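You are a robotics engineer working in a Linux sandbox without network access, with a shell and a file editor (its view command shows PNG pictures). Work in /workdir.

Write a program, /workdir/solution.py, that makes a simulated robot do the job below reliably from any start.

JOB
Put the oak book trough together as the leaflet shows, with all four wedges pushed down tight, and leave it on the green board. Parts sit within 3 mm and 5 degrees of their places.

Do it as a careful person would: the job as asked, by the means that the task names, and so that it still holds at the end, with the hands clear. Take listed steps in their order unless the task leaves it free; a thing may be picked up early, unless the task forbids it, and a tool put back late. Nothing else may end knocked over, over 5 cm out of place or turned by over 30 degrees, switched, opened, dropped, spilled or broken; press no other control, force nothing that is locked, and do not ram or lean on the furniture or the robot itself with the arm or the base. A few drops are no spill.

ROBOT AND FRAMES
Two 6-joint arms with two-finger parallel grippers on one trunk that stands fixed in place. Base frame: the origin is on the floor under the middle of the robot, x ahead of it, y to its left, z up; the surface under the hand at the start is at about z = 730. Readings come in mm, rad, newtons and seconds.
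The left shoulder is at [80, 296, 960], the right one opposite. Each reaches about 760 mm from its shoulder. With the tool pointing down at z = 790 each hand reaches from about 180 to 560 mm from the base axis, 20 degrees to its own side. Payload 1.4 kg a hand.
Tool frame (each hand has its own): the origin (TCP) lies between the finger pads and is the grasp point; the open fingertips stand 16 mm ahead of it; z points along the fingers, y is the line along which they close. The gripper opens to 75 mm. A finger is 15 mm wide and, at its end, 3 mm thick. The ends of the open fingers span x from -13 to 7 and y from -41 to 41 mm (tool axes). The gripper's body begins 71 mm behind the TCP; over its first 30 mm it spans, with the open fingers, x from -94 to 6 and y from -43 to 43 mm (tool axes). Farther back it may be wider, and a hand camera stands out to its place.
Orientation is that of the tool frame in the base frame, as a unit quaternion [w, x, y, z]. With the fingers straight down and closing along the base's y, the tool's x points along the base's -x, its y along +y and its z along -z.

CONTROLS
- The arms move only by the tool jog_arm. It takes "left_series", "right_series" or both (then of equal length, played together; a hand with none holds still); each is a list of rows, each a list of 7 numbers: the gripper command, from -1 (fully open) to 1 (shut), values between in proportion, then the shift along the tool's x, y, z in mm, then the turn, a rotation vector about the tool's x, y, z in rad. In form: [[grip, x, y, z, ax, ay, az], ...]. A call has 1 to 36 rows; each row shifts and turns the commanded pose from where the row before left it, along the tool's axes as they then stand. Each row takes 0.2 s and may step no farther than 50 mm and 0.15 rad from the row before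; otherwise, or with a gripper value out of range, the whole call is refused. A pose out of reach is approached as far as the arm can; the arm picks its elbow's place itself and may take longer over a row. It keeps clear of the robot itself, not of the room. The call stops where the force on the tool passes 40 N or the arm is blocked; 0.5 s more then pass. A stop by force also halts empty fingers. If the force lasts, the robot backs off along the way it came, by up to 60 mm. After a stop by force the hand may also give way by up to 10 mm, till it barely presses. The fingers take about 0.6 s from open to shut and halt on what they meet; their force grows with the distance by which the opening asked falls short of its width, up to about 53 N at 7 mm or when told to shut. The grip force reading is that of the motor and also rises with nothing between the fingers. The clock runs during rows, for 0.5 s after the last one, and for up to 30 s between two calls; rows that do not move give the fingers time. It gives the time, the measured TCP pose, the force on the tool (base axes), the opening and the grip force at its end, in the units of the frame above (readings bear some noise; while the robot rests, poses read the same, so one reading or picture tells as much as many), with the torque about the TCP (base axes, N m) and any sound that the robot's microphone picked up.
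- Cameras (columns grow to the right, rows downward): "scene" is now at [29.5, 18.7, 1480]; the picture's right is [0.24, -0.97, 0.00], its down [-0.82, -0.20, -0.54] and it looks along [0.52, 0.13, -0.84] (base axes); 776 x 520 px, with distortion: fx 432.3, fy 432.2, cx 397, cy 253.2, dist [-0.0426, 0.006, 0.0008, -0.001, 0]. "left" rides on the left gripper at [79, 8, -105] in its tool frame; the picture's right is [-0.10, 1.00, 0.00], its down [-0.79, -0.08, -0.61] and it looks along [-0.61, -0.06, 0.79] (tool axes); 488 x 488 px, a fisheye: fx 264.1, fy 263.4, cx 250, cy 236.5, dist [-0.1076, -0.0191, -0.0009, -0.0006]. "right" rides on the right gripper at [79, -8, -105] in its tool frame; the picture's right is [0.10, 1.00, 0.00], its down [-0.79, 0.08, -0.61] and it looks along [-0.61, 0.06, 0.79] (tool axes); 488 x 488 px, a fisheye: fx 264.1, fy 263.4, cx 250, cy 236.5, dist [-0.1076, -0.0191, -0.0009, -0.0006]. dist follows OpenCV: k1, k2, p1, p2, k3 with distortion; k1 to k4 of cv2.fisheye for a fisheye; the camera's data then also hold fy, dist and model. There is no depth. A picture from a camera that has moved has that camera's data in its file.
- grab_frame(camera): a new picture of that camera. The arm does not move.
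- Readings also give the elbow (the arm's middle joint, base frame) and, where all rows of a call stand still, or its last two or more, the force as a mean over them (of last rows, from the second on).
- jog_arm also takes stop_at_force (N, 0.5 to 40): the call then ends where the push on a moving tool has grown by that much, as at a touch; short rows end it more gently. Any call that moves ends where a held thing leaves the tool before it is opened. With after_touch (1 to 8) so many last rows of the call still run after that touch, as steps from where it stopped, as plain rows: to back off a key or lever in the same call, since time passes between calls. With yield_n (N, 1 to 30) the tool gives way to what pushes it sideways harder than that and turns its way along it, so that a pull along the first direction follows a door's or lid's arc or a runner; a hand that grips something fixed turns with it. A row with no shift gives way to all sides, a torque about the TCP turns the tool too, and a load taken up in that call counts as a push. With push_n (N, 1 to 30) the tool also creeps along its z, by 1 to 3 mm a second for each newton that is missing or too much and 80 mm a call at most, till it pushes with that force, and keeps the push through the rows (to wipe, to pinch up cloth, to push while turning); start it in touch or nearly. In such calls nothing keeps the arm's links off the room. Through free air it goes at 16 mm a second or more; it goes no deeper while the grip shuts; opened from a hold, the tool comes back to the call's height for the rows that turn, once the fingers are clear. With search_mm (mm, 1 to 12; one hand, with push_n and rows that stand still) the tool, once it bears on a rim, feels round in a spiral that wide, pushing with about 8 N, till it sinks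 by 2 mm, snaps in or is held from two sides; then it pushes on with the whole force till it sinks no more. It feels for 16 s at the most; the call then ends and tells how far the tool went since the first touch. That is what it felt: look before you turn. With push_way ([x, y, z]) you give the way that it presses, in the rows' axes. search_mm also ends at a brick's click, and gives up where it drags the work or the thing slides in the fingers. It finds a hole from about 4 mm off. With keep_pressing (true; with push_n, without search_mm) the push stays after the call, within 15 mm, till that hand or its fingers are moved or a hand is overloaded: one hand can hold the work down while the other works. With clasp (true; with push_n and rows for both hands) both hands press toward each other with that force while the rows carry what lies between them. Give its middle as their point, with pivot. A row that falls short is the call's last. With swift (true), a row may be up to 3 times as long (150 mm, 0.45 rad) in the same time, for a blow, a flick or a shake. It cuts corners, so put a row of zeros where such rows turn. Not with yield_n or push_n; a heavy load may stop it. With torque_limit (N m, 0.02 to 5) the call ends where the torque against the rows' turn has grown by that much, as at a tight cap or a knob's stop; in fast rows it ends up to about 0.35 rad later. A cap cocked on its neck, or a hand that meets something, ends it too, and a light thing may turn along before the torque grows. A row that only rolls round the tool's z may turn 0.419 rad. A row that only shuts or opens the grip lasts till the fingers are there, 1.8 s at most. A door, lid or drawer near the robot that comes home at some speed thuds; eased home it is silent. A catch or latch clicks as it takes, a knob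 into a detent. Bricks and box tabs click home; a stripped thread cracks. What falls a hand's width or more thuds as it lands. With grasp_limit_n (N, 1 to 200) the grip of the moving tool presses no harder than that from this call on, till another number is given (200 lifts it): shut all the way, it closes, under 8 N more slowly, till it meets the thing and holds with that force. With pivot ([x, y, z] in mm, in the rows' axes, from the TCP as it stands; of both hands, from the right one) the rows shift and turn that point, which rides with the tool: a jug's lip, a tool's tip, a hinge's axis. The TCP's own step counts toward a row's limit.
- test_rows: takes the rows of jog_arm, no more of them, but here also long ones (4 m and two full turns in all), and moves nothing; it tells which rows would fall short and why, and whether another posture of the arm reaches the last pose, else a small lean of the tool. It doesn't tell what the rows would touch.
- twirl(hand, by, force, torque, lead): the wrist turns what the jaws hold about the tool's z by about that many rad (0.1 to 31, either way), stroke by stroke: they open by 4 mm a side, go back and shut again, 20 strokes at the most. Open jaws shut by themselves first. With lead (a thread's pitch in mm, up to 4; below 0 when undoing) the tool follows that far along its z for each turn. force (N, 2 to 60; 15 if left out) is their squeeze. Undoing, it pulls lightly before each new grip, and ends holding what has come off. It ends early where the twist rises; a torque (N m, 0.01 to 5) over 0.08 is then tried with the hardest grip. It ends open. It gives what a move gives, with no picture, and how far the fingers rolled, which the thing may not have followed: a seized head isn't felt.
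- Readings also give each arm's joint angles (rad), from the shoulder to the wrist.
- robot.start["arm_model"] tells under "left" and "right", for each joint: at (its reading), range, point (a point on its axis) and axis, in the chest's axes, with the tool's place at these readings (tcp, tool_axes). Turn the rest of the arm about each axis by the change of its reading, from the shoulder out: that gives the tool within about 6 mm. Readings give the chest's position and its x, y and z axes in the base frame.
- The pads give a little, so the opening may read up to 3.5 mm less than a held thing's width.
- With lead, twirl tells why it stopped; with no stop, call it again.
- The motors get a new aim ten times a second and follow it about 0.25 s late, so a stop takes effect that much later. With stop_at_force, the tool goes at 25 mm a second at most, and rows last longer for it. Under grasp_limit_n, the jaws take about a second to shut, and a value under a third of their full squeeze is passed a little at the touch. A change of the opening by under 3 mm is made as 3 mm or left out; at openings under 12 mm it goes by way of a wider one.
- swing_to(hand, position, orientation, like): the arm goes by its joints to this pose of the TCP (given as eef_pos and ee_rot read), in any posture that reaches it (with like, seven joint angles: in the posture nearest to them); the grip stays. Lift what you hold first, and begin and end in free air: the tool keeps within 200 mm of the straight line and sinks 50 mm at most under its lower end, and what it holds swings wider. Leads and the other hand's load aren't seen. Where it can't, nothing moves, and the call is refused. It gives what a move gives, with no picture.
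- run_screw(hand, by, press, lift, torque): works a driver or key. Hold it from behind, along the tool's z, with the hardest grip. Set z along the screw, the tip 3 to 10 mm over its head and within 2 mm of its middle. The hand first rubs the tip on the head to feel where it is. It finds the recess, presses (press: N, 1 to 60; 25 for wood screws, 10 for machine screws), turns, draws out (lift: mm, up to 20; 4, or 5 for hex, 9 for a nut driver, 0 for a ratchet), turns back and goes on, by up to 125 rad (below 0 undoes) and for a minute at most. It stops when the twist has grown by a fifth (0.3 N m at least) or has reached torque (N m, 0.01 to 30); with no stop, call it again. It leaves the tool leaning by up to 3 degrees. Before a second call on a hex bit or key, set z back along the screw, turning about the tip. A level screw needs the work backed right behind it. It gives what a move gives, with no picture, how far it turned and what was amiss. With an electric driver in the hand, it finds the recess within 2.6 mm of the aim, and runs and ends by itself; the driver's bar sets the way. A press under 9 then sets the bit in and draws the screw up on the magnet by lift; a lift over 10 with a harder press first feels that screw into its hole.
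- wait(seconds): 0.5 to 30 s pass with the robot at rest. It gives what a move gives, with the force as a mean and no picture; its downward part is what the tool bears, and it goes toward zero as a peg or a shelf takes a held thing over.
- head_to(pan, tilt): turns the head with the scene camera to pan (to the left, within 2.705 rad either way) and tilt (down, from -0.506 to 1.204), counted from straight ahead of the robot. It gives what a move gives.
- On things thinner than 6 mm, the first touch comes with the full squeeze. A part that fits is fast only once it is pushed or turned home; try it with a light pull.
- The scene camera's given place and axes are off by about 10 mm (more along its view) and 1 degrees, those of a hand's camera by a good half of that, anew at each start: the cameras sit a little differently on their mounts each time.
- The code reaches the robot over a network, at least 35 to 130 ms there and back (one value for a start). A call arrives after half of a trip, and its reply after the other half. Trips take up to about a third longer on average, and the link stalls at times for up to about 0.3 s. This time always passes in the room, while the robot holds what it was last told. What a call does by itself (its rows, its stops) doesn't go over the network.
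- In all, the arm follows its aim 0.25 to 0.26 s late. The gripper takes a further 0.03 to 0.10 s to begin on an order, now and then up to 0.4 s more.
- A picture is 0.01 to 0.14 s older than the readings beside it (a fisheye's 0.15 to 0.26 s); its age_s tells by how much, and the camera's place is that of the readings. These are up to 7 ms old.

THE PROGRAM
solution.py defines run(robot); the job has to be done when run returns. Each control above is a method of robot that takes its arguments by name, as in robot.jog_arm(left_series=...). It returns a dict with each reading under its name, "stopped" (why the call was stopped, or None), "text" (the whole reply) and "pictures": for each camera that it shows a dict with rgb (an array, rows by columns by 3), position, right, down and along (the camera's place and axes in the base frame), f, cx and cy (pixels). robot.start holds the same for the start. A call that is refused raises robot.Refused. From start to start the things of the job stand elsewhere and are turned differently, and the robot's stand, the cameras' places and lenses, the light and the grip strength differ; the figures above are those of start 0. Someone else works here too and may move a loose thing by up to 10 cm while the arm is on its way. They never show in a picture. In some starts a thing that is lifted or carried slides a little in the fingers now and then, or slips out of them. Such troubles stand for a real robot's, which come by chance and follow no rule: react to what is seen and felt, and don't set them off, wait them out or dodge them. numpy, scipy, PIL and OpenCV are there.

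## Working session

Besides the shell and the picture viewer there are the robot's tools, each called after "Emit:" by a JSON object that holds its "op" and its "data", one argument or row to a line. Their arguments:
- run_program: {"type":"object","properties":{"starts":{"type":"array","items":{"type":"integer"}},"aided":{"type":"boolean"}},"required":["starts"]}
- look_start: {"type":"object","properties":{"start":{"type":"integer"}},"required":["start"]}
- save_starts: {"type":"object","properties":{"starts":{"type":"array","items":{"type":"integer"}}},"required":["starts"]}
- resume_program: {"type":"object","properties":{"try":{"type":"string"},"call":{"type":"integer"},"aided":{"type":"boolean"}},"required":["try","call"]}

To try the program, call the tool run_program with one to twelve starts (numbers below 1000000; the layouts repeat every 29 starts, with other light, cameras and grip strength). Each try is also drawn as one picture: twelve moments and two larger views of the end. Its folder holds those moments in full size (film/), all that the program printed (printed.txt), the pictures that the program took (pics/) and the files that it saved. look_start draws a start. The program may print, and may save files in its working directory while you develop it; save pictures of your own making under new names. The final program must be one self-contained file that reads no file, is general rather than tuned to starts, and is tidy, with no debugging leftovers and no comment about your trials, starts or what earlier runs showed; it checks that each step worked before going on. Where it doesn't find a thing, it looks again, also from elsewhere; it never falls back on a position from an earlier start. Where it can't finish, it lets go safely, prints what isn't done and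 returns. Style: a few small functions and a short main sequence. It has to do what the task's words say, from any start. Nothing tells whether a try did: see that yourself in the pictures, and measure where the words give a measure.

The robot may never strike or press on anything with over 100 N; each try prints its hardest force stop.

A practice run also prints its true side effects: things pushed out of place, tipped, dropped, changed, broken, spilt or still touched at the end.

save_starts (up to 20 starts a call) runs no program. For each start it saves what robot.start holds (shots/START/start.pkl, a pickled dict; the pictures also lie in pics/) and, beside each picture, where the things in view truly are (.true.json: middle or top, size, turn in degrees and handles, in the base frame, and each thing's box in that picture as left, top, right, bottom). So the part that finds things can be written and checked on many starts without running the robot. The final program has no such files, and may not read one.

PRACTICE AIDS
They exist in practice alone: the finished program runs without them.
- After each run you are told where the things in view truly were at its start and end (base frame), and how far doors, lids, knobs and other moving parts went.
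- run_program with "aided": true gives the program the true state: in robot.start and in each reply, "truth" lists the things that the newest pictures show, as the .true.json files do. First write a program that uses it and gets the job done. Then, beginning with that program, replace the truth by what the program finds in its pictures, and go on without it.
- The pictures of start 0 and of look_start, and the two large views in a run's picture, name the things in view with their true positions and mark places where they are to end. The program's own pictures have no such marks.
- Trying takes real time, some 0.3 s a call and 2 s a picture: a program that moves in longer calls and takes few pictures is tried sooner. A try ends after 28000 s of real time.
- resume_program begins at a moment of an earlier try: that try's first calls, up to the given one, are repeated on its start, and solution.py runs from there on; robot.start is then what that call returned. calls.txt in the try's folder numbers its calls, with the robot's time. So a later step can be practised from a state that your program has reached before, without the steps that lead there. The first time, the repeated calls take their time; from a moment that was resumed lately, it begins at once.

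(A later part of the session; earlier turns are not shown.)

```bash
cd /workdir; ls; wc -l src/*; cat src/a_geom.py src/b_kit.py
```

```text
dev
pics
runs
shots
solution.py
src
start0
  133 src/a_geom.py
   71 src/b_kit.py
  214 src/c_see.py
   39 src/d_kin.py
  232 src/e_hand.py
  151 src/f_bench.py
  131 src/f_find.py
  164 src/g_move.py
  208 src/h_grip.py
  177 src/i_join.py
  149 src/j_wedge.py
   78 src/z_main.py
 1747 total
import collections
import functools
import itertools

import cv2
import numpy as np
from scipy.spatial import ConvexHull
from scipy.spatial.distance import cdist
from scipy.spatial.transform import Rotation

# ---------------------------------------------------------------- poses (4 x 4, mm)

X, Y, Z = np.eye(3)
norm = np.linalg.norm


def pose(at=(0, 0, 0), turn=(0, 0, 0)):
    """A pose from a position and a rotation vector (rad) or matrix."""
    T = np.eye(4)
    T[:3, :3] = turn if np.ndim(turn) == 2 else Rotation.from_rotvec(turn).as_matrix()
    T[:3, 3] = at
    return T


def shift(x=0.0, y=0.0, z=0.0):
    return pose((x, y, z))


def spin(axis, degrees):
    return pose(turn=axis * np.radians(degrees))


def inv(T):
    return pose(-T[:3, :3].T @ T[:3, 3], T[:3, :3].T)


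def apply(T, points):
    return np.asarray(points, float) @ T[:3, :3].T + T[:3, 3]


def rotvec(T):
    return Rotation.from_matrix(T[:3, :3]).as_rotvec()


def gap(A, B):
    """Shift and turn (base axes) that take pose A to pose B."""
    return np.r_[B[:3, 3] - A[:3, 3], rotvec(B @ inv(A))]


def moved(T, step):
    """Pose T shifted and turned about its own origin (base axes)."""
    return pose(T[:3, 3] + step[:3], pose(turn=step[3:])[:3, :3] @ T[:3, :3])


def lever(arm):
    """Turns a small motion about one point into the same motion about a point `arm` from it."""
    return np.block([[np.eye(3), np.cross(np.eye(3), arm).T], [np.zeros((3, 3)), np.eye(3)]])


def between(A, B, step):
    """Poses along the straight way from A to B, about `step` mm apart."""
    change = gap(A, B)
    count = int(max(norm(change[:3]), 300 * norm(change[3:])) / step) + 1
    return [moved(A, change * k / count) for k in range(1, count + 1)]


def heading(T):
    return np.degrees(np.arctan2(T[1, 0] - T[0, 1], T[0, 0] + T[1, 1]))


# ---------------------------------------------------------------- shapes


def box(xs, ys, zs):
    return np.array(list(itertools.product(xs, ys, zs)), float)


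def planes(corners):
    return np.unique(ConvexHull(corners).equations.round(6), axis=0)


def span(faces, origin, rays):
    """Where the rays enter and leave a convex body, in ray lengths."""
    slope = rays @ faces[:, :3].T
    slope[np.abs(slope) < 1e-9] = 1e-9
    t = -(faces[:, :3] @ origin + faces[:, 3]) / slope
    return np.where(slope < 0, t, 0).max(1).clip(0), np.where(slope > 0, t, 1e9).min(1)


class Shape:
    """Convex solids less convex holes, with points sampled along their sharp edges."""

    def __init__(self, solids, holes=(), colour="oak", pitch=1.5):
        self.solids, self.holes = [planes(c) for c in solids], [planes(c) for c in holes]
        self.pieces, self.corners, self.colour, self.pitch = solids, np.vstack(solids), colour, pitch
        edges = [self.edges(c, 1) for c in solids] + [self.edges(c, -1) for c in holes]
        self.points, self.along, self.side_a, self.side_b = (np.vstack(e) for e in zip(*edges))

    def contains(self, points, margin=0.0):
        def within(bodies, grow):
            return sum(((points @ f[:, :3].T + f[:, 3] < grow).all(-1) for f in bodies), np.zeros(points.shape[:-1], bool))
        return within(self.solids, margin) & ~within(self.holes, -margin)

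    def distance(self, points):
        return np.min([(points @ f[:, :3].T + f[:, 3]).max(1) for f in self.solids], axis=0)

    def edges(self, corners, sign):
        """Point, direction and both face normals along the outer edges that this piece makes."""
        faces, rows = planes(corners), []
        on = np.abs(corners @ faces[:, :3].T + faces[:, 3]) < 1e-3
        for i, j in itertools.combinations(range(len(corners)), 2):
            shared = faces[on[i] & on[j], :3] * sign
            if len(shared) == 2:
                length = norm(corners[j] - corners[i])
                along, n = (corners[j] - corners[i]) / length, int(length / self.pitch)
                for k in range(n):
                    p = corners[i] + along * length * (k + 0.5) / n
                    rows += [(p, along, shared[0] * s, shared[1] * t) for s, t in ([(1, 1)] if sign > 0 else [(1, -1), (-1, 1)])]
        p, along, a, b = (np.array(c) for c in zip(*rows))
        probes = [self.contains(p + 0.05 * (a * s + b * t)) for s, t in ((-1, -1), (1, -0.9), (-0.9, 1), (1, 1))]
        keep = probes[0] & ~probes[1] & ~probes[2] & ~probes[3]
        return p[keep], along[keep], a[keep], b[keep]

    def first_hit(self, origin, rays):
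        """How far along each ray (in ray lengths) the shape begins."""
        first = np.full(len(rays), np.inf)
        holes = [span(f, origin, rays) for f in self.holes]
        for faces in self.solids:
            near, far = span(faces, origin, rays)
            for enter, leave in holes:
                near = np.where((enter <= near + 1e-4) & (leave > near) & (leave > enter), leave + 1e-4, near)
            first = np.where(near < far, np.minimum(first, near), first)
        return first


# ---------------------------------------------------------------- the kit
# Part axes, as in the finished trough: x to the back, y to the left, z up.

BOARD_Z = 740.0
SHOULDER, TIP = 110.0, 164.0
ENTRY = TIP - SHOULDER
END_HALF = 9.0
SLOT_Y, SLOT_HALF = (126.2, 142.7), 4.2
MORTISE = {"shelf": (-21.0, 39.2), "rail": (45.2, 105.7)}
TENON = {"shelf": (16.0, 9.0), "rail": (9.0, 12.0)}
BODY = {"shelf": (29.0, 9.0), "rail": (9.0, 22.0)}
WEDGE_LENGTH, TIGHT = 64.0, 45.0
POCKETS = (-60, -20, 20, 60)
WEIGHT = {"shelf": 2.0, "rail": 1.5, "end": 1.8, "block": 1.1, "wedge": 0.05}


def bar_shape(kind):
    (w, h), (a, b) = BODY[kind], TENON[kind]
    tenons = np.vstack([box((-a, a), (1.5 - TIP, TIP - 1.5), (-b, b)), box((1.5 - a, a - 1.5), (-TIP, TIP), (1.5 - b, b - 1.5))])
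    slots = [box((-SLOT_HALF, SLOT_HALF), np.multiply(SLOT_Y, s), (-b, b)) for s in (1, -1)]
    return Shape([box((-w, w), (-SHOULDER, SHOULDER), (-h, h)), tenons], slots)


def end_shape():
    faces = (-END_HALF, END_HALF)
    outline = [(x, y, z) for x, z in ((-70, 0), (70, 0), (70, 125), (60, 135), (0, 135), (-70, 70)) for y in faces]
    holes = [np.vstack([box((-40, 40), faces, [0]), box((-40, 25), faces, [11.3])])]
    for kind, (x, z) in MORTISE.items():
        a, b = np.add(TENON[kind], 0.6)
        holes.append(box((x - a, x + a), faces, (z - b, z + b)))
    return Shape([np.array(outline, float)], holes)


SHAPES = {
    "board": Shape([box((-165, 165), (-380, 380), (-1, 0))], colour="green", pitch=4),
    "shelf": bar_shape("shelf"),
    "rail": bar_shape("rail"),
    "end": end_shape(),
    "block": Shape([box((-85, 85), (-22, 22), (0, 30))], colour="pale"),
    "wedge": Shape([np.vstack([box((-x, x), (-y, y), [z]) for x, y, z in
                               ((3, 4.1, 0), (3.8, 4.85, 0.8), (3.8, 8.35, 63.2), (3, 7.6, WEDGE_LENGTH))])], colour="dark", pitch=1),
}


def seat_of(kind):
    """Where a bar or the right end sits, in the axes of the left end."""
    if kind == "end":
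        return shift(y=-2 * (SHOULDER + END_HALF))
    return shift(MORTISE[kind][0], -SHOULDER - END_HALF, MORTISE[kind][1])


def slot_of(kind, side, depth=TIGHT, short=0.0):
    """A wedge whose tip is so far down its slot, in the axes of a bar that is so far short of home.

    At first its head leans away from the end; lower down its tip keeps away from the mortise's rim."""
    middle, lean = (np.interp(depth, (8, 22, TIGHT), values) for values in ((135.5, 136.6, 135.35), (7, 2, 3.2)))
    return shift(0, side * (middle + short / 2), TENON[kind][1]) @ spin(X, -lean * side) @ shift(z=-depth)


def finger_shape(sign):
    levels = [box((back, 7), (0, sign * thick), [z]) for z, back, thick in
              ((15, -6, 1.3), (-5, -22.5, 4.8), (-14, -28, 6.5), (-37, -43, 16), (-51.5, -57, 22), (-64, -57, 22))]
    return Shape([np.vstack(pair) for pair in zip(levels, levels[1:])], colour="grey")


FINGERS = {sign: finger_shape(sign) for sign in (1, -1)}
PALM = Shape([box((-94, 6), (-43, 43), (-101, -65))], pitch=10)
FINGER_POINTS = np.vstack([box(np.linspace(back, 7, int(-back / 12) + 2), (0, thick), [z]) for z, back, thick in
                           ((16, -7, 3), (6, -15, 4), (-5, -24, 5), (-15, -33, 7), (-26, -44, 12), (-38, -58, 17), (-52, -98, 22))])
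```

```bash
cd /workdir; cat src/c_see.py src/d_kin.py
```

```text
# ---------------------------------------------------------------- seeing

COARSE, FINE = (36, 24), (16, 10, 6, 4, 2.5, 2)


class Thing:
    """Something with a pose: a part, a hand or a camera. It moves with its parent."""

    def __init__(self, name, T, shape=None, parent=None):
        self.name, self.T, self.shape = name, T, shape
        self.parent, self.children = None, []
        self.found, self.in_view, self.handled = 0.0, 0, False
        self.attach(parent, 0, 0)

    def attach(self, parent, mm, degrees, frame=None):
        """From now on it rides on the parent, and may stray by so much along and about the frame's axes, else the base's."""
        if self.parent:
            self.parent.children.remove(self)
        if parent:
            parent.children.append(self)
        self.parent, self.slack = parent, np.r_[np.ones(3) * mm, np.ones(3) * np.radians(degrees)]
        self.pivot = None if frame is None else inv(self.T) @ frame

    def rest(self):
        if self.handled:
            self.attach(None, (3, 3, 0.4), (0.4, 0.4, 1.5))
        else:
            self.attach(None, (1.5, 1.5, 0), (0, 0, 1))

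    def freedom(self, scale=1.0):
        frame = pose(self.at) if self.pivot is None else self.T @ self.pivot
        return lever(self.at - frame[:3, 3]) @ np.kron(np.eye(2), frame[:3, :3]) * self.slack * scale

    def place(self, T):
        motion = T @ inv(self.T)
        for child in self.children:
            child.place(motion @ child.T)
        self.T = pose(T[:3, 3], rotvec(T))

    def lineage(self):
        return [self] + (self.parent.lineage() if self.parent else [])

    def family(self):
        return [self] + [t for child in self.children for t in child.family()]

    @property
    def at(self):
        return self.T[:3, 3]


def camera_pose(picture):
    T = pose(picture["position"], np.column_stack([picture[k] for k in ("right", "down", "along")]))
    return pose(T[:3, 3], rotvec(T))


class View:
    """A picture with its camera."""

    def __init__(self, picture, camera):
        self.lens, self.camera = picture, camera
        self.fisheye = picture["model"] == "fisheye"
        self.rgb = cv2.GaussianBlur(picture["rgb"].astype(np.float32), (0, 0), 0.6)
        if self.fisheye:
            grey = np.median(self.rgb[400:470, 215:285].reshape(-1, 3), axis=0) + 6
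            self.rgb *= np.float32(grey[1] / grey) ** 0.8

    def project(self, points):
        """Pixels of base-frame points, and whether they fall inside the picture."""
        x, y, z = np.moveaxis(apply(inv(self.camera.T), points), -1, 0)
        k, lens = self.lens["dist"], self.lens
        r = np.hypot(x, y) + 1e-9
        angle = np.arctan2(r, z)
        if self.fisheye:
            scale = angle * np.polyval([k[3], k[2], k[1], k[0], 1], angle ** 2) / r
            u, v = x * scale, y * scale
        else:
            x, y = x / np.maximum(z, 1), y / np.maximum(z, 1)
            r2 = x * x + y * y
            scale = np.polyval([k[4], k[1], k[0], 1], r2)
            u = x * scale + 2 * k[2] * x * y + k[3] * (r2 + 2 * x * x)
            v = y * scale + 2 * k[3] * x * y + k[2] * (r2 + 2 * y * y)
        u, v = lens["cx"] + lens["f"] * u, lens["cy"] + lens["fy"] * v
        rows, columns = self.rgb.shape[:2]
        inside = (angle < 1.03) & (u > 4) & (v > 4) & (u < columns - 5) & (v < rows - 5)
        return np.stack([u, v], -1), inside

    def sample(self, pixels):
        flat = pixels.reshape(len(pixels), -1, 2).astype(np.float32)
        return cv2.remap(self.rgb, flat, None, cv2.INTER_CUBIC, borderMode=cv2.BORDER_REPLICATE).reshape(pixels.shape[:-1] + (3,)).clip(0)


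def likeness(rgb, colour):
    """0 to 1: how well pixels go with a material."""
    red, green, blue = np.moveaxis(np.log(rgb + 6), -1, 0)

    def above(value, level, width):
        return 0.5 + 0.5 * np.tanh((value - level) / width)
    if colour == "green":
        return above(green - red, 0.07, 0.07)
    if colour == "oak":
        depth = np.clip((5.75 - green) / 0.75, 0.4, 1)  # bright light washes the colour out
        return above((red - green) / depth, 0.0, 0.07) * above((red - blue) / depth, 0.25, 0.15)
    if colour == "pale":
        return above(red - green, -0.04, 0.05) * above(red, 4.2, 0.3)
    if colour == "dark":
        return above(red - green, 0.1, 0.1) * above(-green, -4.5, 0.3)
    return above(-np.abs(red - blue), -0.3, 0.1) * above(-np.abs(red - green), -0.17, 0.06) * above(-green, -4.7, 0.3)


def visible_edges(view, thing, blockers):
    """Indices of the thing's edge points that the camera sees, and which of them lie on its outline."""
    shape, eye = thing.shape, apply(inv(thing.T), view.camera.at)
    to_eye = eye - shape.points
    distance = norm(to_eye, axis=1)
    a, b = ((side * to_eye).sum(1) / distance for side in (shape.side_a, shape.side_b))
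    outline = (np.maximum(a, b) > 0.02) & (np.minimum(a, b) <= 0.02)
    crease = (np.minimum(a, b) > 0.2) & ((shape.side_a * shape.side_b).sum(1) < 0.5)
    points = apply(thing.T, shape.points)
    length = shape.pitch * view.lens["f"] / distance * norm(np.cross(shape.along, to_eye), axis=1) / distance
    spaced = np.diff(np.floor(np.cumsum(length) / 3), prepend=-1) > 0
    index = np.flatnonzero((outline | crease) & spaced & view.project(points)[1])
    for T, blocker in blockers:
        local = inv(T)
        origin = apply(local, view.camera.at)
        index = index[blocker.first_hit(origin, apply(local, points[index]) - origin) > 1 - 0.6 / distance[index]]
    return index, outline[index]


def match_edges(view, thing, index, outline, reach):
    """For each edge point: where it is, its miss in pixels, the miss's change per mm, and a weight."""
    shape, R = thing.shape, thing.T[:3, :3]
    points = apply(thing.T, shape.points[index])
    pixels = view.project(points)[0]
    rate = np.stack([view.project(points + 0.1 * axis)[0] - pixels for axis in (X, Y, Z)], -1) / 0.1
    along = np.einsum("nij,nj->ni", rate, shape.along[index] @ R.T)
    along /= norm(along, axis=1, keepdims=True) + 1e-9
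    out = along[:, ::-1] * [1, -1]
    bulge = np.einsum("nij,nj->ni", rate, (shape.side_a[index] + shape.side_b[index]) @ R.T)
    out *= np.where((out * bulge).sum(1) < 0, -1, 1)[:, None]
    steps = np.arange(-reach - 2, reach + 2.1, 0.5)
    line = pixels[:, None] + steps[:, None] * out[:, None]
    profile = sum(view.sample(line + s * along[:, None]) for s in (-1.2, 0, 1.2)) / 3
    slope = norm(profile[:, 5:-3] - profile[:, 3:-5], axis=2)
    like = likeness(profile, shape.colour)
    inner, outer = like[:, :-8], like[:, 8:]
    fits = np.where(outline[:, None], inner * (1 - 0.8 * outer), 0.3 * np.minimum(inner, outer))
    contrast = slope / (norm(profile[:, 4:-4], axis=2) + 30)
    peak = np.zeros(slope.shape, bool)
    peak[:, 1:-1] = (slope[:, 1:-1] >= slope[:, :-2]) & (slope[:, 1:-1] > slope[:, 2:])
    quality = peak * fits * np.clip((contrast - 0.02) / 0.08, 0, 1)
    best = (quality * np.sqrt(contrast) * np.exp(-0.5 * (steps[4:-4] / (0.7 * reach)) ** 2)).argmax(1).clip(1, slope.shape[1] - 2)
    n = np.arange(len(best))
    left, mid, right = slope[n, best - 1], slope[n, best], slope[n, best + 1]
    miss = steps[4:-4][best] + 0.25 * (left - right) / np.minimum(left - 2 * mid + right, -1e-6)
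    rate = np.einsum("ni,nij->nj", out, rate)
    near = np.hypot(1, 0.25 * norm(rate, axis=1))  # close to the lens, the shape's own errors show
    return points, miss.clip(-reach, reach) / near, rate / near[:, None], quality[n, best]


def edge_misses(views, things, freedom, blockers, reach):
    """The edge points' misses, how the free motions change them, their weights, and a count of hits for each thing."""
    solid = [(t.T, t.shape) for t in [*things, *blockers]]
    rows, misses, weights, tally = [np.zeros((0, 6 * len(freedom)))], [[]], [[]], {t: np.zeros(2) for t in things}
    for view, thing in itertools.product(views, things):
        index, outline = visible_edges(view, thing, solid)
        if len(index):
            points, miss, rate, weight = match_edges(view, thing, index, outline, reach)
            if view.fisheye == views[0].fisheye:
                tally[thing] += ((weight > 0.05) & (np.abs(miss) < 1.3) & outline).sum(), outline.sum()
            signs = {f: (f in thing.lineage()) - (f in view.camera.lineage()) for f in freedom}
            rows.append(np.hstack([s * np.hstack([rate, np.cross(points - f.at, rate)]) @ freedom[f] for f, s in signs.items()]))
            misses.append(miss)
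            weights.append(weight)
    return np.vstack(rows), np.concatenate(misses), np.concatenate(weights), tally


def fit(views, things, freedom, blockers=(), reaches=FINE):
    """Moves the things in `freedom` till the edges agree with the pictures.

    Notes on each thing how much of its outline is in view and what share of that was found; gives the share over all."""
    free = list(freedom)
    total = np.zeros(6 * len(free))
    for reach in reaches:
        for _ in range(4):
            J, miss, weight, tally = edge_misses(views, things, freedom, blockers, reach)
            step = np.zeros(len(total))
            for scale in reach * np.array([0.8, 0.5, 0.35, 0.25]):
                w = weight / (1 + ((miss - J @ step) / scale) ** 2) ** 2 / (reach / 2) ** 2
                step = np.linalg.solve(J.T @ (J * w[:, None]) + np.eye(len(step)), J.T @ (w * miss) - total)
            total += step
            for f, change in zip(free, step.reshape(-1, 6)):
                f.place(moved(f.T, freedom[f] @ change))
            if np.abs(J @ step).max(initial=0) < reach / 4:
                break
    for thing, (found, seen) in tally.items():
        thing.found, thing.in_view = found / max(seen, 1), seen
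    found, seen = sum(tally.values())
    return found / max(seen, 1)


def best_fit(views, things, thing, seeds, scale, blockers, passes=(COARSE, FINE), enough=0.85):
    """Fits one thing from several first guesses and keeps the best."""
    results = []
    for seed in seeds:
        thing.place(seed)
        shares = [fit(views, things, {thing: thing.freedom(scale)}, blockers, reaches) for reaches in passes]
        results.append((shares[-1] * min(1, sum(t.in_view for t in things) / 12), thing.T))
        if results[-1][0] > enough:
            break
    share, T = max(results, key=lambda r: r[0])
    thing.place(T)
    return share


# ---------------------------------------------------------------- the arms' geometry

SIDES = {"left": 1, "right": -1}
JOINTS = [0, 1, 3, 4, 5, 6]
LOW, HIGH = np.array([-2.58, -1.53, 0.035, -1.53, 0.035, -2.05]), np.array([3.01, 2.05, 3.05, 1.53, 3.1, 2.05])
UPPER_ARM, FOREARM, CRANK, WRIST = 264.0, np.hypot(60, 245), np.arctan2(60, 245), 74.0
WRIST_TO_TCP = np.array([44.0, 0.0, 166.3])


def tool(yaw=0.0, pitch=0.0):
    """Fingers down and closing along y; then swung forward by pitch and round by yaw (degrees)."""
    return spin(Z, yaw) @ spin(Y, 180 - pitch)


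def links(side, q):
    """Poses of the elbow, the forearm's end, the wrist and the tool."""
    s = SIDES[side]
    elbow = pose((60, 300 * s, 960), -s * q[0] * Z) @ pose((20, 0, 0), q[1] * Y) @ shift(z=UPPER_ARM)
    forearm = elbow @ pose(turn=(q[2] - CRANK) * Y) @ shift(z=FOREARM)
    wrist = forearm @ pose(turn=(q[3] + CRANK) * Y) @ pose((0, 0, WRIST), s * (np.pi / 2 - q[4]) * X)
    return elbow, forearm, wrist, wrist @ pose(turn=-s * q[5] * Z) @ pose(WRIST_TO_TCP)


def joints_for(side, T):
    """Joint angles for a tool pose, and how far they stay from the arm's limits (below 0: out of reach)."""
    s = SIDES[side]
    x, y, z = apply(T, -WRIST_TO_TCP) - (60, 300 * s, 960)
    azimuth = np.arctan2(y, x)
    R = pose(turn=-azimuth * Z)[:3, :3] @ T[:3, :3]
    pitch = np.arctan2(R[0, 2], R[2, 2]) % (2 * np.pi)
    ahead, up = np.hypot(x, y) - 20 - WRIST * np.sin(pitch), z - WRIST * np.cos(pitch)
    stretch = (ahead ** 2 + up ** 2 - UPPER_ARM ** 2 - FOREARM ** 2) / (2 * UPPER_ARM * FOREARM)
    bend = np.arccos(np.clip(stretch, -1, 1))
    shoulder = np.arctan2(ahead, up) - np.arctan2(FOREARM * np.sin(bend), UPPER_ARM + FOREARM * np.cos(bend))
    q = np.array([-s * azimuth, shoulder, bend + CRANK, pitch - shoulder - bend - CRANK,
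                  np.arccos(-s * R[1, 2]), -s * np.arctan2(R[1, 0], R[1, 1])])
    return q, min((q - LOW).min(), (HIGH - q).min(), 0.98 - stretch)
```

```bash
cd /workdir; cat src/e_hand.py src/f_bench.py
```

```text
# ---------------------------------------------------------------- the hands

FRICTION = np.array([7, 23, 18, 10, 14, 9]) * 1e-3
JITTER = np.array([1.2, 3, 3.5, 1.7, 1.3, 1.5]) * 1e-3
STIFFNESS = np.array([80, 80, 80, 10, 10, 10]) * 1e3
SUBSETS = [np.flatnonzero(s) for s in itertools.product((0, 1), repeat=6)][1:]


class Trouble(Exception):
    """A step did not go as it should; `part` is one that has to be found again."""

    def __init__(self, message, part=None):
        super().__init__(message)
        self.part = part


def read_pose(reply, side):
    w, x, y, z = reply[side + "_ee_rot"]
    return pose(reply[side + "_eef_pos"], Rotation.from_quat([x, y, z, w]).as_matrix())


class Hand(Thing):
    """An arm with its gripper and camera. Its pose is the true one, as far as the pictures have shown it."""

    def __init__(self, robot, side):
        super().__init__(side + " hand", read_pose(robot.start, side))
        self.robot, self.side, self.sign = robot, side, SIDES[side]
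        self.attach(None, 6, 2)
        self.other, self.seen_at = None, self.at
        self.camera = Thing(side, camera_pose(robot.start["pictures"][side]))
        self.camera.attach(self, 4.5, 0.5)
        self.fingers = {s: Thing("finger", self.T, FINGERS[s], self) for s in (1, -1)}
        self.palm = Thing("palm", self.T, PALM, self)
        self.aim, self.grip, self.burden, self.unbent = self.T, -1.0, None, None
        self.load, self.hold, self.width, self.standing, self.firm = None, None, 0.0, False, False
        self.lead = np.array([FRICTION, FRICTION]) * 1.15
        self.bias, self.base, self.offsets = np.zeros(12), np.eye(4), np.zeros(6)
        self.doubt = np.diag(np.r_[[0.04] * 6, [12] * 3, [0.03] * 3]) ** 2
        self.update(robot.start)

    def update(self, reply):
        self.reply, self.opening = reply, reply[self.side + "_opening"]
        self.q = joints_for(self.side, read_pose(reply, self.side))[0]
        self.place(self.pose_at(self.q))
        for s, finger in self.fingers.items():
            finger.place(self.T @ shift(y=s * self.opening / 2))

    def pose_at(self, q):
        return self.base @ links(self.side, q + self.offsets)[-1]

    def joints(self, T):
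        q, stretch = joints_for(self.side, inv(self.base) @ T)
        q = q - self.offsets
        return q, min(stretch, joints_for(self.side, links(self.side, q)[-1])[1])

    def jacobian(self, point, q):
        T = self.pose_at(q)
        return lever(point - T[:3, 3]) @ np.column_stack([gap(T, self.pose_at(q + 1e-4 * e)) / 1e-4 for e in np.eye(6)])

    def expect(self):
        """Before a picture: the farther the hand has gone since the last one, the less of what that showed still holds."""
        far, self.seen_at = min(norm(self.at - self.seen_at) / 100, 1), self.at
        if not self.burden:
            self.offsets = self.offsets + (0.1 + 0.3 * far) * (self.bias[:6] - self.offsets)
        self.place(self.pose_at(self.q))
        self.attach(None, 3 + 3 * far, 1 + far)

    def learn(self, unloaded):
        """Takes in a measured pose: the arm's joint offsets and the lie of its base follow from it."""
        foot = shift(60, 300 * self.sign, 900)
        if unloaded:
            miss = gap(self.base @ links(self.side, self.q + self.bias[:6])[-1], self.T)
            H = np.hstack([self.jacobian(self.at, self.q), lever(self.at - foot[:3, 3])])
            gain = self.doubt @ H.T @ np.linalg.inv(H @ self.doubt @ H.T + np.diag([4.0] * 3 + [0.016] * 3) ** 2)
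            self.bias += gain @ miss
            self.doubt -= gain @ H @ self.doubt
            self.base = moved(foot, self.bias[6:]) @ inv(foot)
        self.offsets = joints_for(self.side, inv(self.base) @ self.T)[0] - self.q

    def rows(self, aims):
        """The rows that take the arm's aim through these joint angles."""
        rows = []
        for q in aims:
            for T in between(self.aim, links(self.side, q)[-1], 42):
                step, self.aim = inv(self.aim) @ T, T
                rows.append([self.grip, *step[:3, 3].tolist(), *rotvec(step).tolist()])
        return rows

    def relax(self):
        """Makes the arm's aim the pose where it stands."""
        self.aim = read_pose(self.reply, self.side)
        self.update(self.robot.swing_to(hand=self.side, position=self.reply[self.side + "_eef_pos"], orientation=self.reply[self.side + "_ee_rot"]))

    def bend(self, q, forces):
        """How far the aim has to lie from joint angles q to put forces (base axes) on points that ride with the tool."""
        T = self.pose_at(q)
        J = self.jacobian(T[:3, 3], q)
        return sum(force @ (lever(apply(T @ inv(self.T), point) - T[:3, 3]) @ J)[:3] for point, force in forces) / STIFFNESS

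    def droop(self, q):
        """The bend that bears the load and puts the burden on it. A load that stands on the board is only kept upright."""
        if not self.load:
            return np.zeros(6)
        forces = [(apply(p.T, p.shape.corners.mean(0)), WEIGHT[p.name] * Z) for p in self.load.family()]
        if self.standing:
            forces.append((self.load.at, -Z - sum(force for _, force in forces)))
        if self.burden:
            forces.append((apply(self.T, self.burden[0]), self.burden[1]))
        return self.bend(q, forces)

    def sag(self, q):
        return (self.lead[0] - self.lead[1]) * 0.35 + self.droop(q)

    def aims(self, path):
        """Aims that take the arm through these joint angles, each joint led by its friction, and let it rest at the last."""
        steps = np.diff([self.q] + list(path), axis=0)
        aims = [q + self.sag(q) + 0.8 * FRICTION * np.tanh(step / 0.002) for q, step in zip(path, steps)]
        return aims + [aims[-1], path[-1] + self.sag(path[-1])]

    def follow(self, path):
        play({self: self.aims(path)})

    def glide(self, T, step=12):
        glide({self: T}, step)

    def nudge(self, T, point, weights):
        """One short pulse toward a nearby pose, on the joints that do it most surely. Gives whether it moved any."""
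        J = weights @ self.jacobian(point, self.q)
        miss = weights @ lever(point - self.at) @ gap(self.T, T)
        doubt = 0.1 * np.sum(J ** 2, axis=0)
        options = [(miss @ miss, np.zeros(6))]
        for some in SUBSETS:
            step, part = np.zeros(6), J[:, some]
            step[some] = np.linalg.solve(part.T @ part + np.diag(doubt[some]), part.T @ miss)
            options.append((np.sum((J @ step - miss) ** 2) + doubt @ step ** 2 + np.sum((part * JITTER[some]) ** 2), step))
        step = min(options, key=lambda o: o[0])[1] * 1.1
        if not step.any():
            return False
        way, before = np.sign(step), self.q
        used = ((way < 0).astype(int), np.arange(6))
        pulse = self.droop(before) + way * self.lead[used] + step + step.clip(-0.008, 0.008)
        play({self: [before + np.where(way == 0, self.sag(before), pulse), before + step + self.sag(before)]})
        went = self.q - before
        short = 0.7 * (np.abs(step) - went * way)
        self.lead[used] += np.abs(way) * np.where(went * way < 0.001, np.maximum(short, 0.002), short).clip(-0.008, 0.008)
        crept = (way == 0) * (went - went.clip(-0.003, 0.003))
        self.lead = (self.lead + np.outer((-1, 1), crept.clip(-0.008, 0.008))).clip(0.3 * FRICTION, 2.5 * FRICTION)
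        return True

    def settle(self, T, within, point=None, axes=np.eye(3), tries=8):
        """Nudges till a point that rides with the tool is where pose T has it, within so many mm along the axes and degrees about them."""
        tip = apply(inv(self.T), self.at if point is None else point)
        weights = np.kron(np.diag([1, np.degrees(1)]), axes.T) / np.reshape(within, (-1, 1))
        for _ in range(tries):
            point = apply(self.T, tip)
            if norm(weights @ lever(point - self.at) @ gap(self.T, T)) < 1 or not self.nudge(T, point, weights):
                break

    def set_opening(self, mm):
        self.grip = float(np.clip(1 - mm / 37.5, -1, 1))
        send({self: [[self.grip, 0, 0, 0, 0, 0, 0]] * 3})

    def balls(self, T, opening):
        """Centres and radii of balls that stand for the gripper, camera, wrist and forearm at a tool pose."""
        elbow, forearm, wrist, _ = (self.base @ P for P in links(self.side, joints_for(self.side, inv(self.base) @ T)[0]))
        camera = apply(inv(self.T), self.camera.at)
        fingers = FINGER_POINTS + [0, opening / 2, 0]
        half = max(43, opening / 2 + 22) - 12
        palm = box(np.linspace(-85, -5, 5), np.linspace(-half, half, 5), (-76, -90))
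        groups = [(apply(T, np.vstack([fingers, fingers * [1, -1, 1]])), 0), (apply(T, palm), 13),
                  (apply(T, box([-44], [0], (-115, -140))), 32), (apply(T, [camera - (0, 0, 6)]), 19),
                  (apply(T, np.linspace(camera, (-15, 0, -125), 6)), 6), ([wrist[:3, 3]], 44),
                  (np.linspace(forearm[:3, 3], elbow[:3, 3], 6), 42)]
        return np.vstack([g for g, _ in groups]), np.concatenate([np.full(len(g), r) for g, r in groups])


def send(series):
    """Sends each hand its rows. Both hands are read afterwards, since one may have pushed the other."""
    hand = next(iter(series))
    reply = hand.robot.jog_arm(**{h.side + "_series": rows for h, rows in series.items()})
    hand.update(reply)
    hand.other.update(reply)
    return reply


def play(aims):
    """Takes the aims of one hand or both through joint angles, one every 0.2 s."""
    series = {hand: hand.rows(path) for hand, path in aims.items()}
    count = max(map(len, series.values()))
    for k in range(0, count, 36):
        reply = send({hand: (rows + [[hand.grip, 0, 0, 0, 0, 0, 0]] * (count - len(rows)))[k:k + 36] for hand, rows in series.items()})
        if reply["stopped"] or "out of reach" in reply["text"]:
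            for hand in aims:
                hand.relax()
            raise Trouble(f"the arm was stopped: {reply['stopped'] or 'out of reach'}")


def glide(goals, step):
    """Takes one hand or both straight to their goals, so many mm a row."""
    play({hand: hand.aims([hand.joints(P)[0] for P in between(hand.T, T, step)]) for hand, T in goals.items()})


def brace(hands, point, force):
    """From their next move on, the first hand puts a force (base axes) on a point and the second holds against it."""
    for hand, sign in zip(hands, (1, -1)):
        hand.unbent = hand.unbent if hand.burden else hand.offsets
        hand.burden = apply(inv(hand.T), point), sign * force


def let_up(hands):
    """The hands that are braced stop pressing together, and stay where they are."""
    goals = {hand: hand.T for hand in hands if hand.burden}
    for hand in goals:
        hand.burden, hand.offsets = None, hand.unbent
    if goals:
        glide(goals, 12)


def push(hands, point, force, sway=0.0):
    """The first hand bears on a point with a force for a moment, by bending its soft joints, and the second holds against it.

    With sway, a side force circles round the force's line and grows to so many newtons."""
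    def aim(hand, force):
        bend = hand.bend(hand.q, [(point, force)])
        return hand.q + hand.sag(hand.q) + bend + FRICTION * np.tanh(bend / FRICTION)
    way = force / norm(force)
    side = np.cross(way, X) / norm(np.cross(way, X))
    circles = [force + sway * (k + 6) / 23 * apply(spin(way, 60 * k), side) for k in range(18 * bool(sway))]
    for forces in ([force * k / 4 for k in range(1, 5)] + circles + [force] * 2, [force * 0.6, force * 0.3, 0 * force, 0 * force]):
        play({hand: [aim(hand, sign * f) for f in forces] for hand, sign in zip(hands, (1, -1))})


# ---------------------------------------------------------------- the bench: what is where

# The point that a joined part turns about.
PIVOTS = {"shelf": (0, 119, 0), "rail": (0, 119, 0), "end": (-21, 0, 39), "wedge": (0, 0, 36)}
# For each kind of joint: how far it may stray between two looks, and its lower and upper limits (mm, degrees).
PLAY = {"loose": ((0.2, 1, 0.2, 1, 0.3, 1), (-0.3, -48, -0.3, -4, -2, -4), (0.3, 0, 0.3, 4, 2, 4)),
        "wedged": ((0.2, 0.4, 0.2, 1, 0.3, 0.7), (-0.3, -2, -0.3, -4, -2, -3), (0.3, 0, 0.3, 4, 2, 3)),
        "framed": ((0.2, 0.4, 0.2, 0.1, 0.3, 0.1), (-0.4, -2.5, -0.4, -0.2, -1, -0.2), (0.4, 2.5, 0.4, 0.2, 1, 0.2)),
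        "pocket": ((0.1,) * 6, (-0.2,) * 6, (0.2,) * 6),
        "slot": ((0.2, 0.3, 0.4, 0.7, 0.4, 0.5), (-0.4, -1, -2, -4, -2, -3), (0.4, 1.5, 40, 4, 2, 3))}


def misfit(part, target, point=(0, 0, 0)):
    """How far a point of the part is from where the target pose has it, and its turn in degrees, in the target's axes."""
    off = inv(target) @ part.T
    return np.r_[apply(off, point) - point, np.degrees(rotvec(off))]


def sunk(bar, end, side):
    """How far the bar's tenon on that side (1: left) reaches into or through the end."""
    return END_HALF + side * apply(inv(end.T) @ bar.T, (0, side * TIP, 0))[1]


def share_found(things):
    """What share of these things' outlines the last pictures showed, and how much of them was in view."""
    in_view = sum(t.in_view for t in things)
    return sum(t.found * t.in_view for t in things) / max(in_view, 1), in_view


class Bench:
    """The robot's hands and cameras, the board and the parts."""

    def __init__(self, robot):
        self.robot = robot
        self.left, self.right = self.hands = Hand(robot, "left"), Hand(robot, "right")
        self.left.other, self.right.other = self.right, self.left
        self.head = Thing("head", camera_pose(robot.start["pictures"]["scene"]))
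        self.head.attach(None, 0.5, 0.05)
        self.head.camera = Thing("scene", self.head.T, parent=self.head)
        self.board = Thing("board", shift(z=BOARD_Z), SHAPES["board"])
        self.parts = [Thing(name, np.eye(4), SHAPES[name]) for name in ("shelf", "rail", "end", "end", "block")]
        self.shelf, self.rail, *self.ends, self.block = self.parts
        self.bars = self.shelf, self.rail
        self.wedges = [Thing("wedge", shift(x, 0, 5), SHAPES["wedge"]) for x in POCKETS]
        self.parts += self.wedges
        self.joints = {wedge: (self.block, wedge.T) for wedge in self.wedges}
        self.tight, self.views, self.block_home = [], [], None
        self.relink()

    def seats(self, part):
        """Where a part can be joined: each host with the part's pose in its axes."""
        if part in self.wedges:
            return [(self.block, shift(x, 0, 5)) for x in POCKETS] + [(bar, slot_of(bar.name, s)) for bar in self.bars for s in (1, -1)]
        if part is self.ends[1]:
            return [(self.shelf, inv(seat_of("shelf")) @ seat_of("end"))]
        return [(self.ends[0], seat_of(part.name))] if part in self.bars else []

    def wedge_in(self, bar, side):
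        return next((w for w in self.wedges if self.host(w) is bar and self.joints[w][1][1, 3] * side > 0), None)

    def host(self, part):
        return self.joints.get(part, [None])[0]

    def height(self, wedge):
        """How far a wedge stands above its seat."""
        host, seat = self.joints[wedge]
        return misfit(wedge, host.T @ seat)[2]

    def joint(self, part):
        """A joined part's host, its seat there and its play. Between two standing ends the rail keeps parallel to the shelf."""
        host, seat = self.joints[part]
        if part in self.wedges:
            return host, seat, PLAY["pocket" if host is self.block else "slot"]
        if part is self.rail and self.ends[1] in self.joints and self.right.load is not self.ends[1]:
            return self.shelf, inv(seat_of("shelf")) @ seat, PLAY["framed"]
        return host, seat, PLAY["wedged" if self.wedge_in(part, 1) in self.tight else "loose"]

    def view(self, camera):
        return View(self.robot.grab_frame(camera=camera.name)["pictures"][camera.name], camera)

    def blockers(self):
        return [t for hand in self.hands for t in (hand.palm, *hand.fingers.values())]

    def relink(self):
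        """Hangs each part on what bears it: a hand, a part that it is joined to, or the board."""
        loads = {hand.load: hand for hand in self.hands if hand.load}
        joints = {part: self.joint(part) for part in self.joints}
        for part in self.parts:
            part.attach(None, 0, 0)
        hung = list(loads)
        for root in list(loads) + self.parts:
            if root in loads:
                give = 0.1 if loads[root].firm else 1.5
                root.attach(loads[root], (give, 0.4, give), (0.5, give, 0.5), loads[root].T)
            elif root in hung:
                continue
            else:
                root.rest()
                hung.append(root)
            chain = [] if root in self.wedges else [root]
            for near in chain:
                for part, (host, seat, (stray, *limits)) in joints.items():
                    far = {part: host, host: part}.get(near)
                    if far and far not in hung:
                        point = PIVOTS[part.name]
                        frame = host.T @ seat @ pose(point)
                        off = misfit(part, host.T @ seat, point).clip(*limits)
                        motion = frame @ pose(off[:3], np.radians(off[3:])) @ inv(part.T @ pose(point))
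                        far.place((motion if far is part else inv(motion)) @ far.T)
                        far.attach(near, stray[:3], stray[3:], frame)
                        hung.append(far)
                        chain.append(far)

    def look(self, *eyes):
        """Takes pictures with these hands or the head, and brings their poses and those of the parts in line with them."""
        views = self.views = [self.view(eye.camera) for eye in eyes]
        hands = [hand for hand in self.hands if hand in eyes or hand.load]
        for hand in hands:
            hand.expect()
        self.relink()
        free = sorted({*eyes, *hands, *self.parts}, key=lambda t: (len(t.lineage()), t.name))

        def restore(state):
            for thing, (T, thing.found, thing.in_view) in state.items():
                thing.place(T)

        def explain(scale, reaches):
            share = fit(views, [self.board] + self.parts, {t: t.freedom(scale) for t in free}, self.blockers(), reaches)
            return share, {t: (t.T, t.found, t.in_view) for t in free}
        before = {t: (t.T, t.found, t.in_view) for t in free}
        share, best = explain(1, FINE)
        if share < 0.85:
            restore(before)
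            other_share, other = explain(2.5, COARSE + FINE)
            share, best = (other_share, other) if other_share > share + 0.03 else (share, best)
        restore(best)
        for root, drop in itertools.product([p for p in self.parts if p.parent not in self.parts], (0, 18, 36)):
            found, in_view = share_found(root.family())
            if found < 0.7 and in_view > 30 and (root.parent or not drop):  # it may have been pushed, or have slid in the fingers
                root.place(shift(z=-drop) @ root.T)
                others = [p for p in self.parts if p not in root.family()]
                fit(views, root.family(), {root: root.freedom(8)}, others + self.blockers(), COARSE + FINE)
                other_share, other = explain(1, FINE[2:])
                if other_share > share and (np.array(share_found(root.family())) > (found + 0.15, 0.7 * in_view)).all():
                    share, best = other_share, other
                restore(best)
        for hand in hands:
            hand.learn(share > 0.8 and not hand.load)
        return share
```

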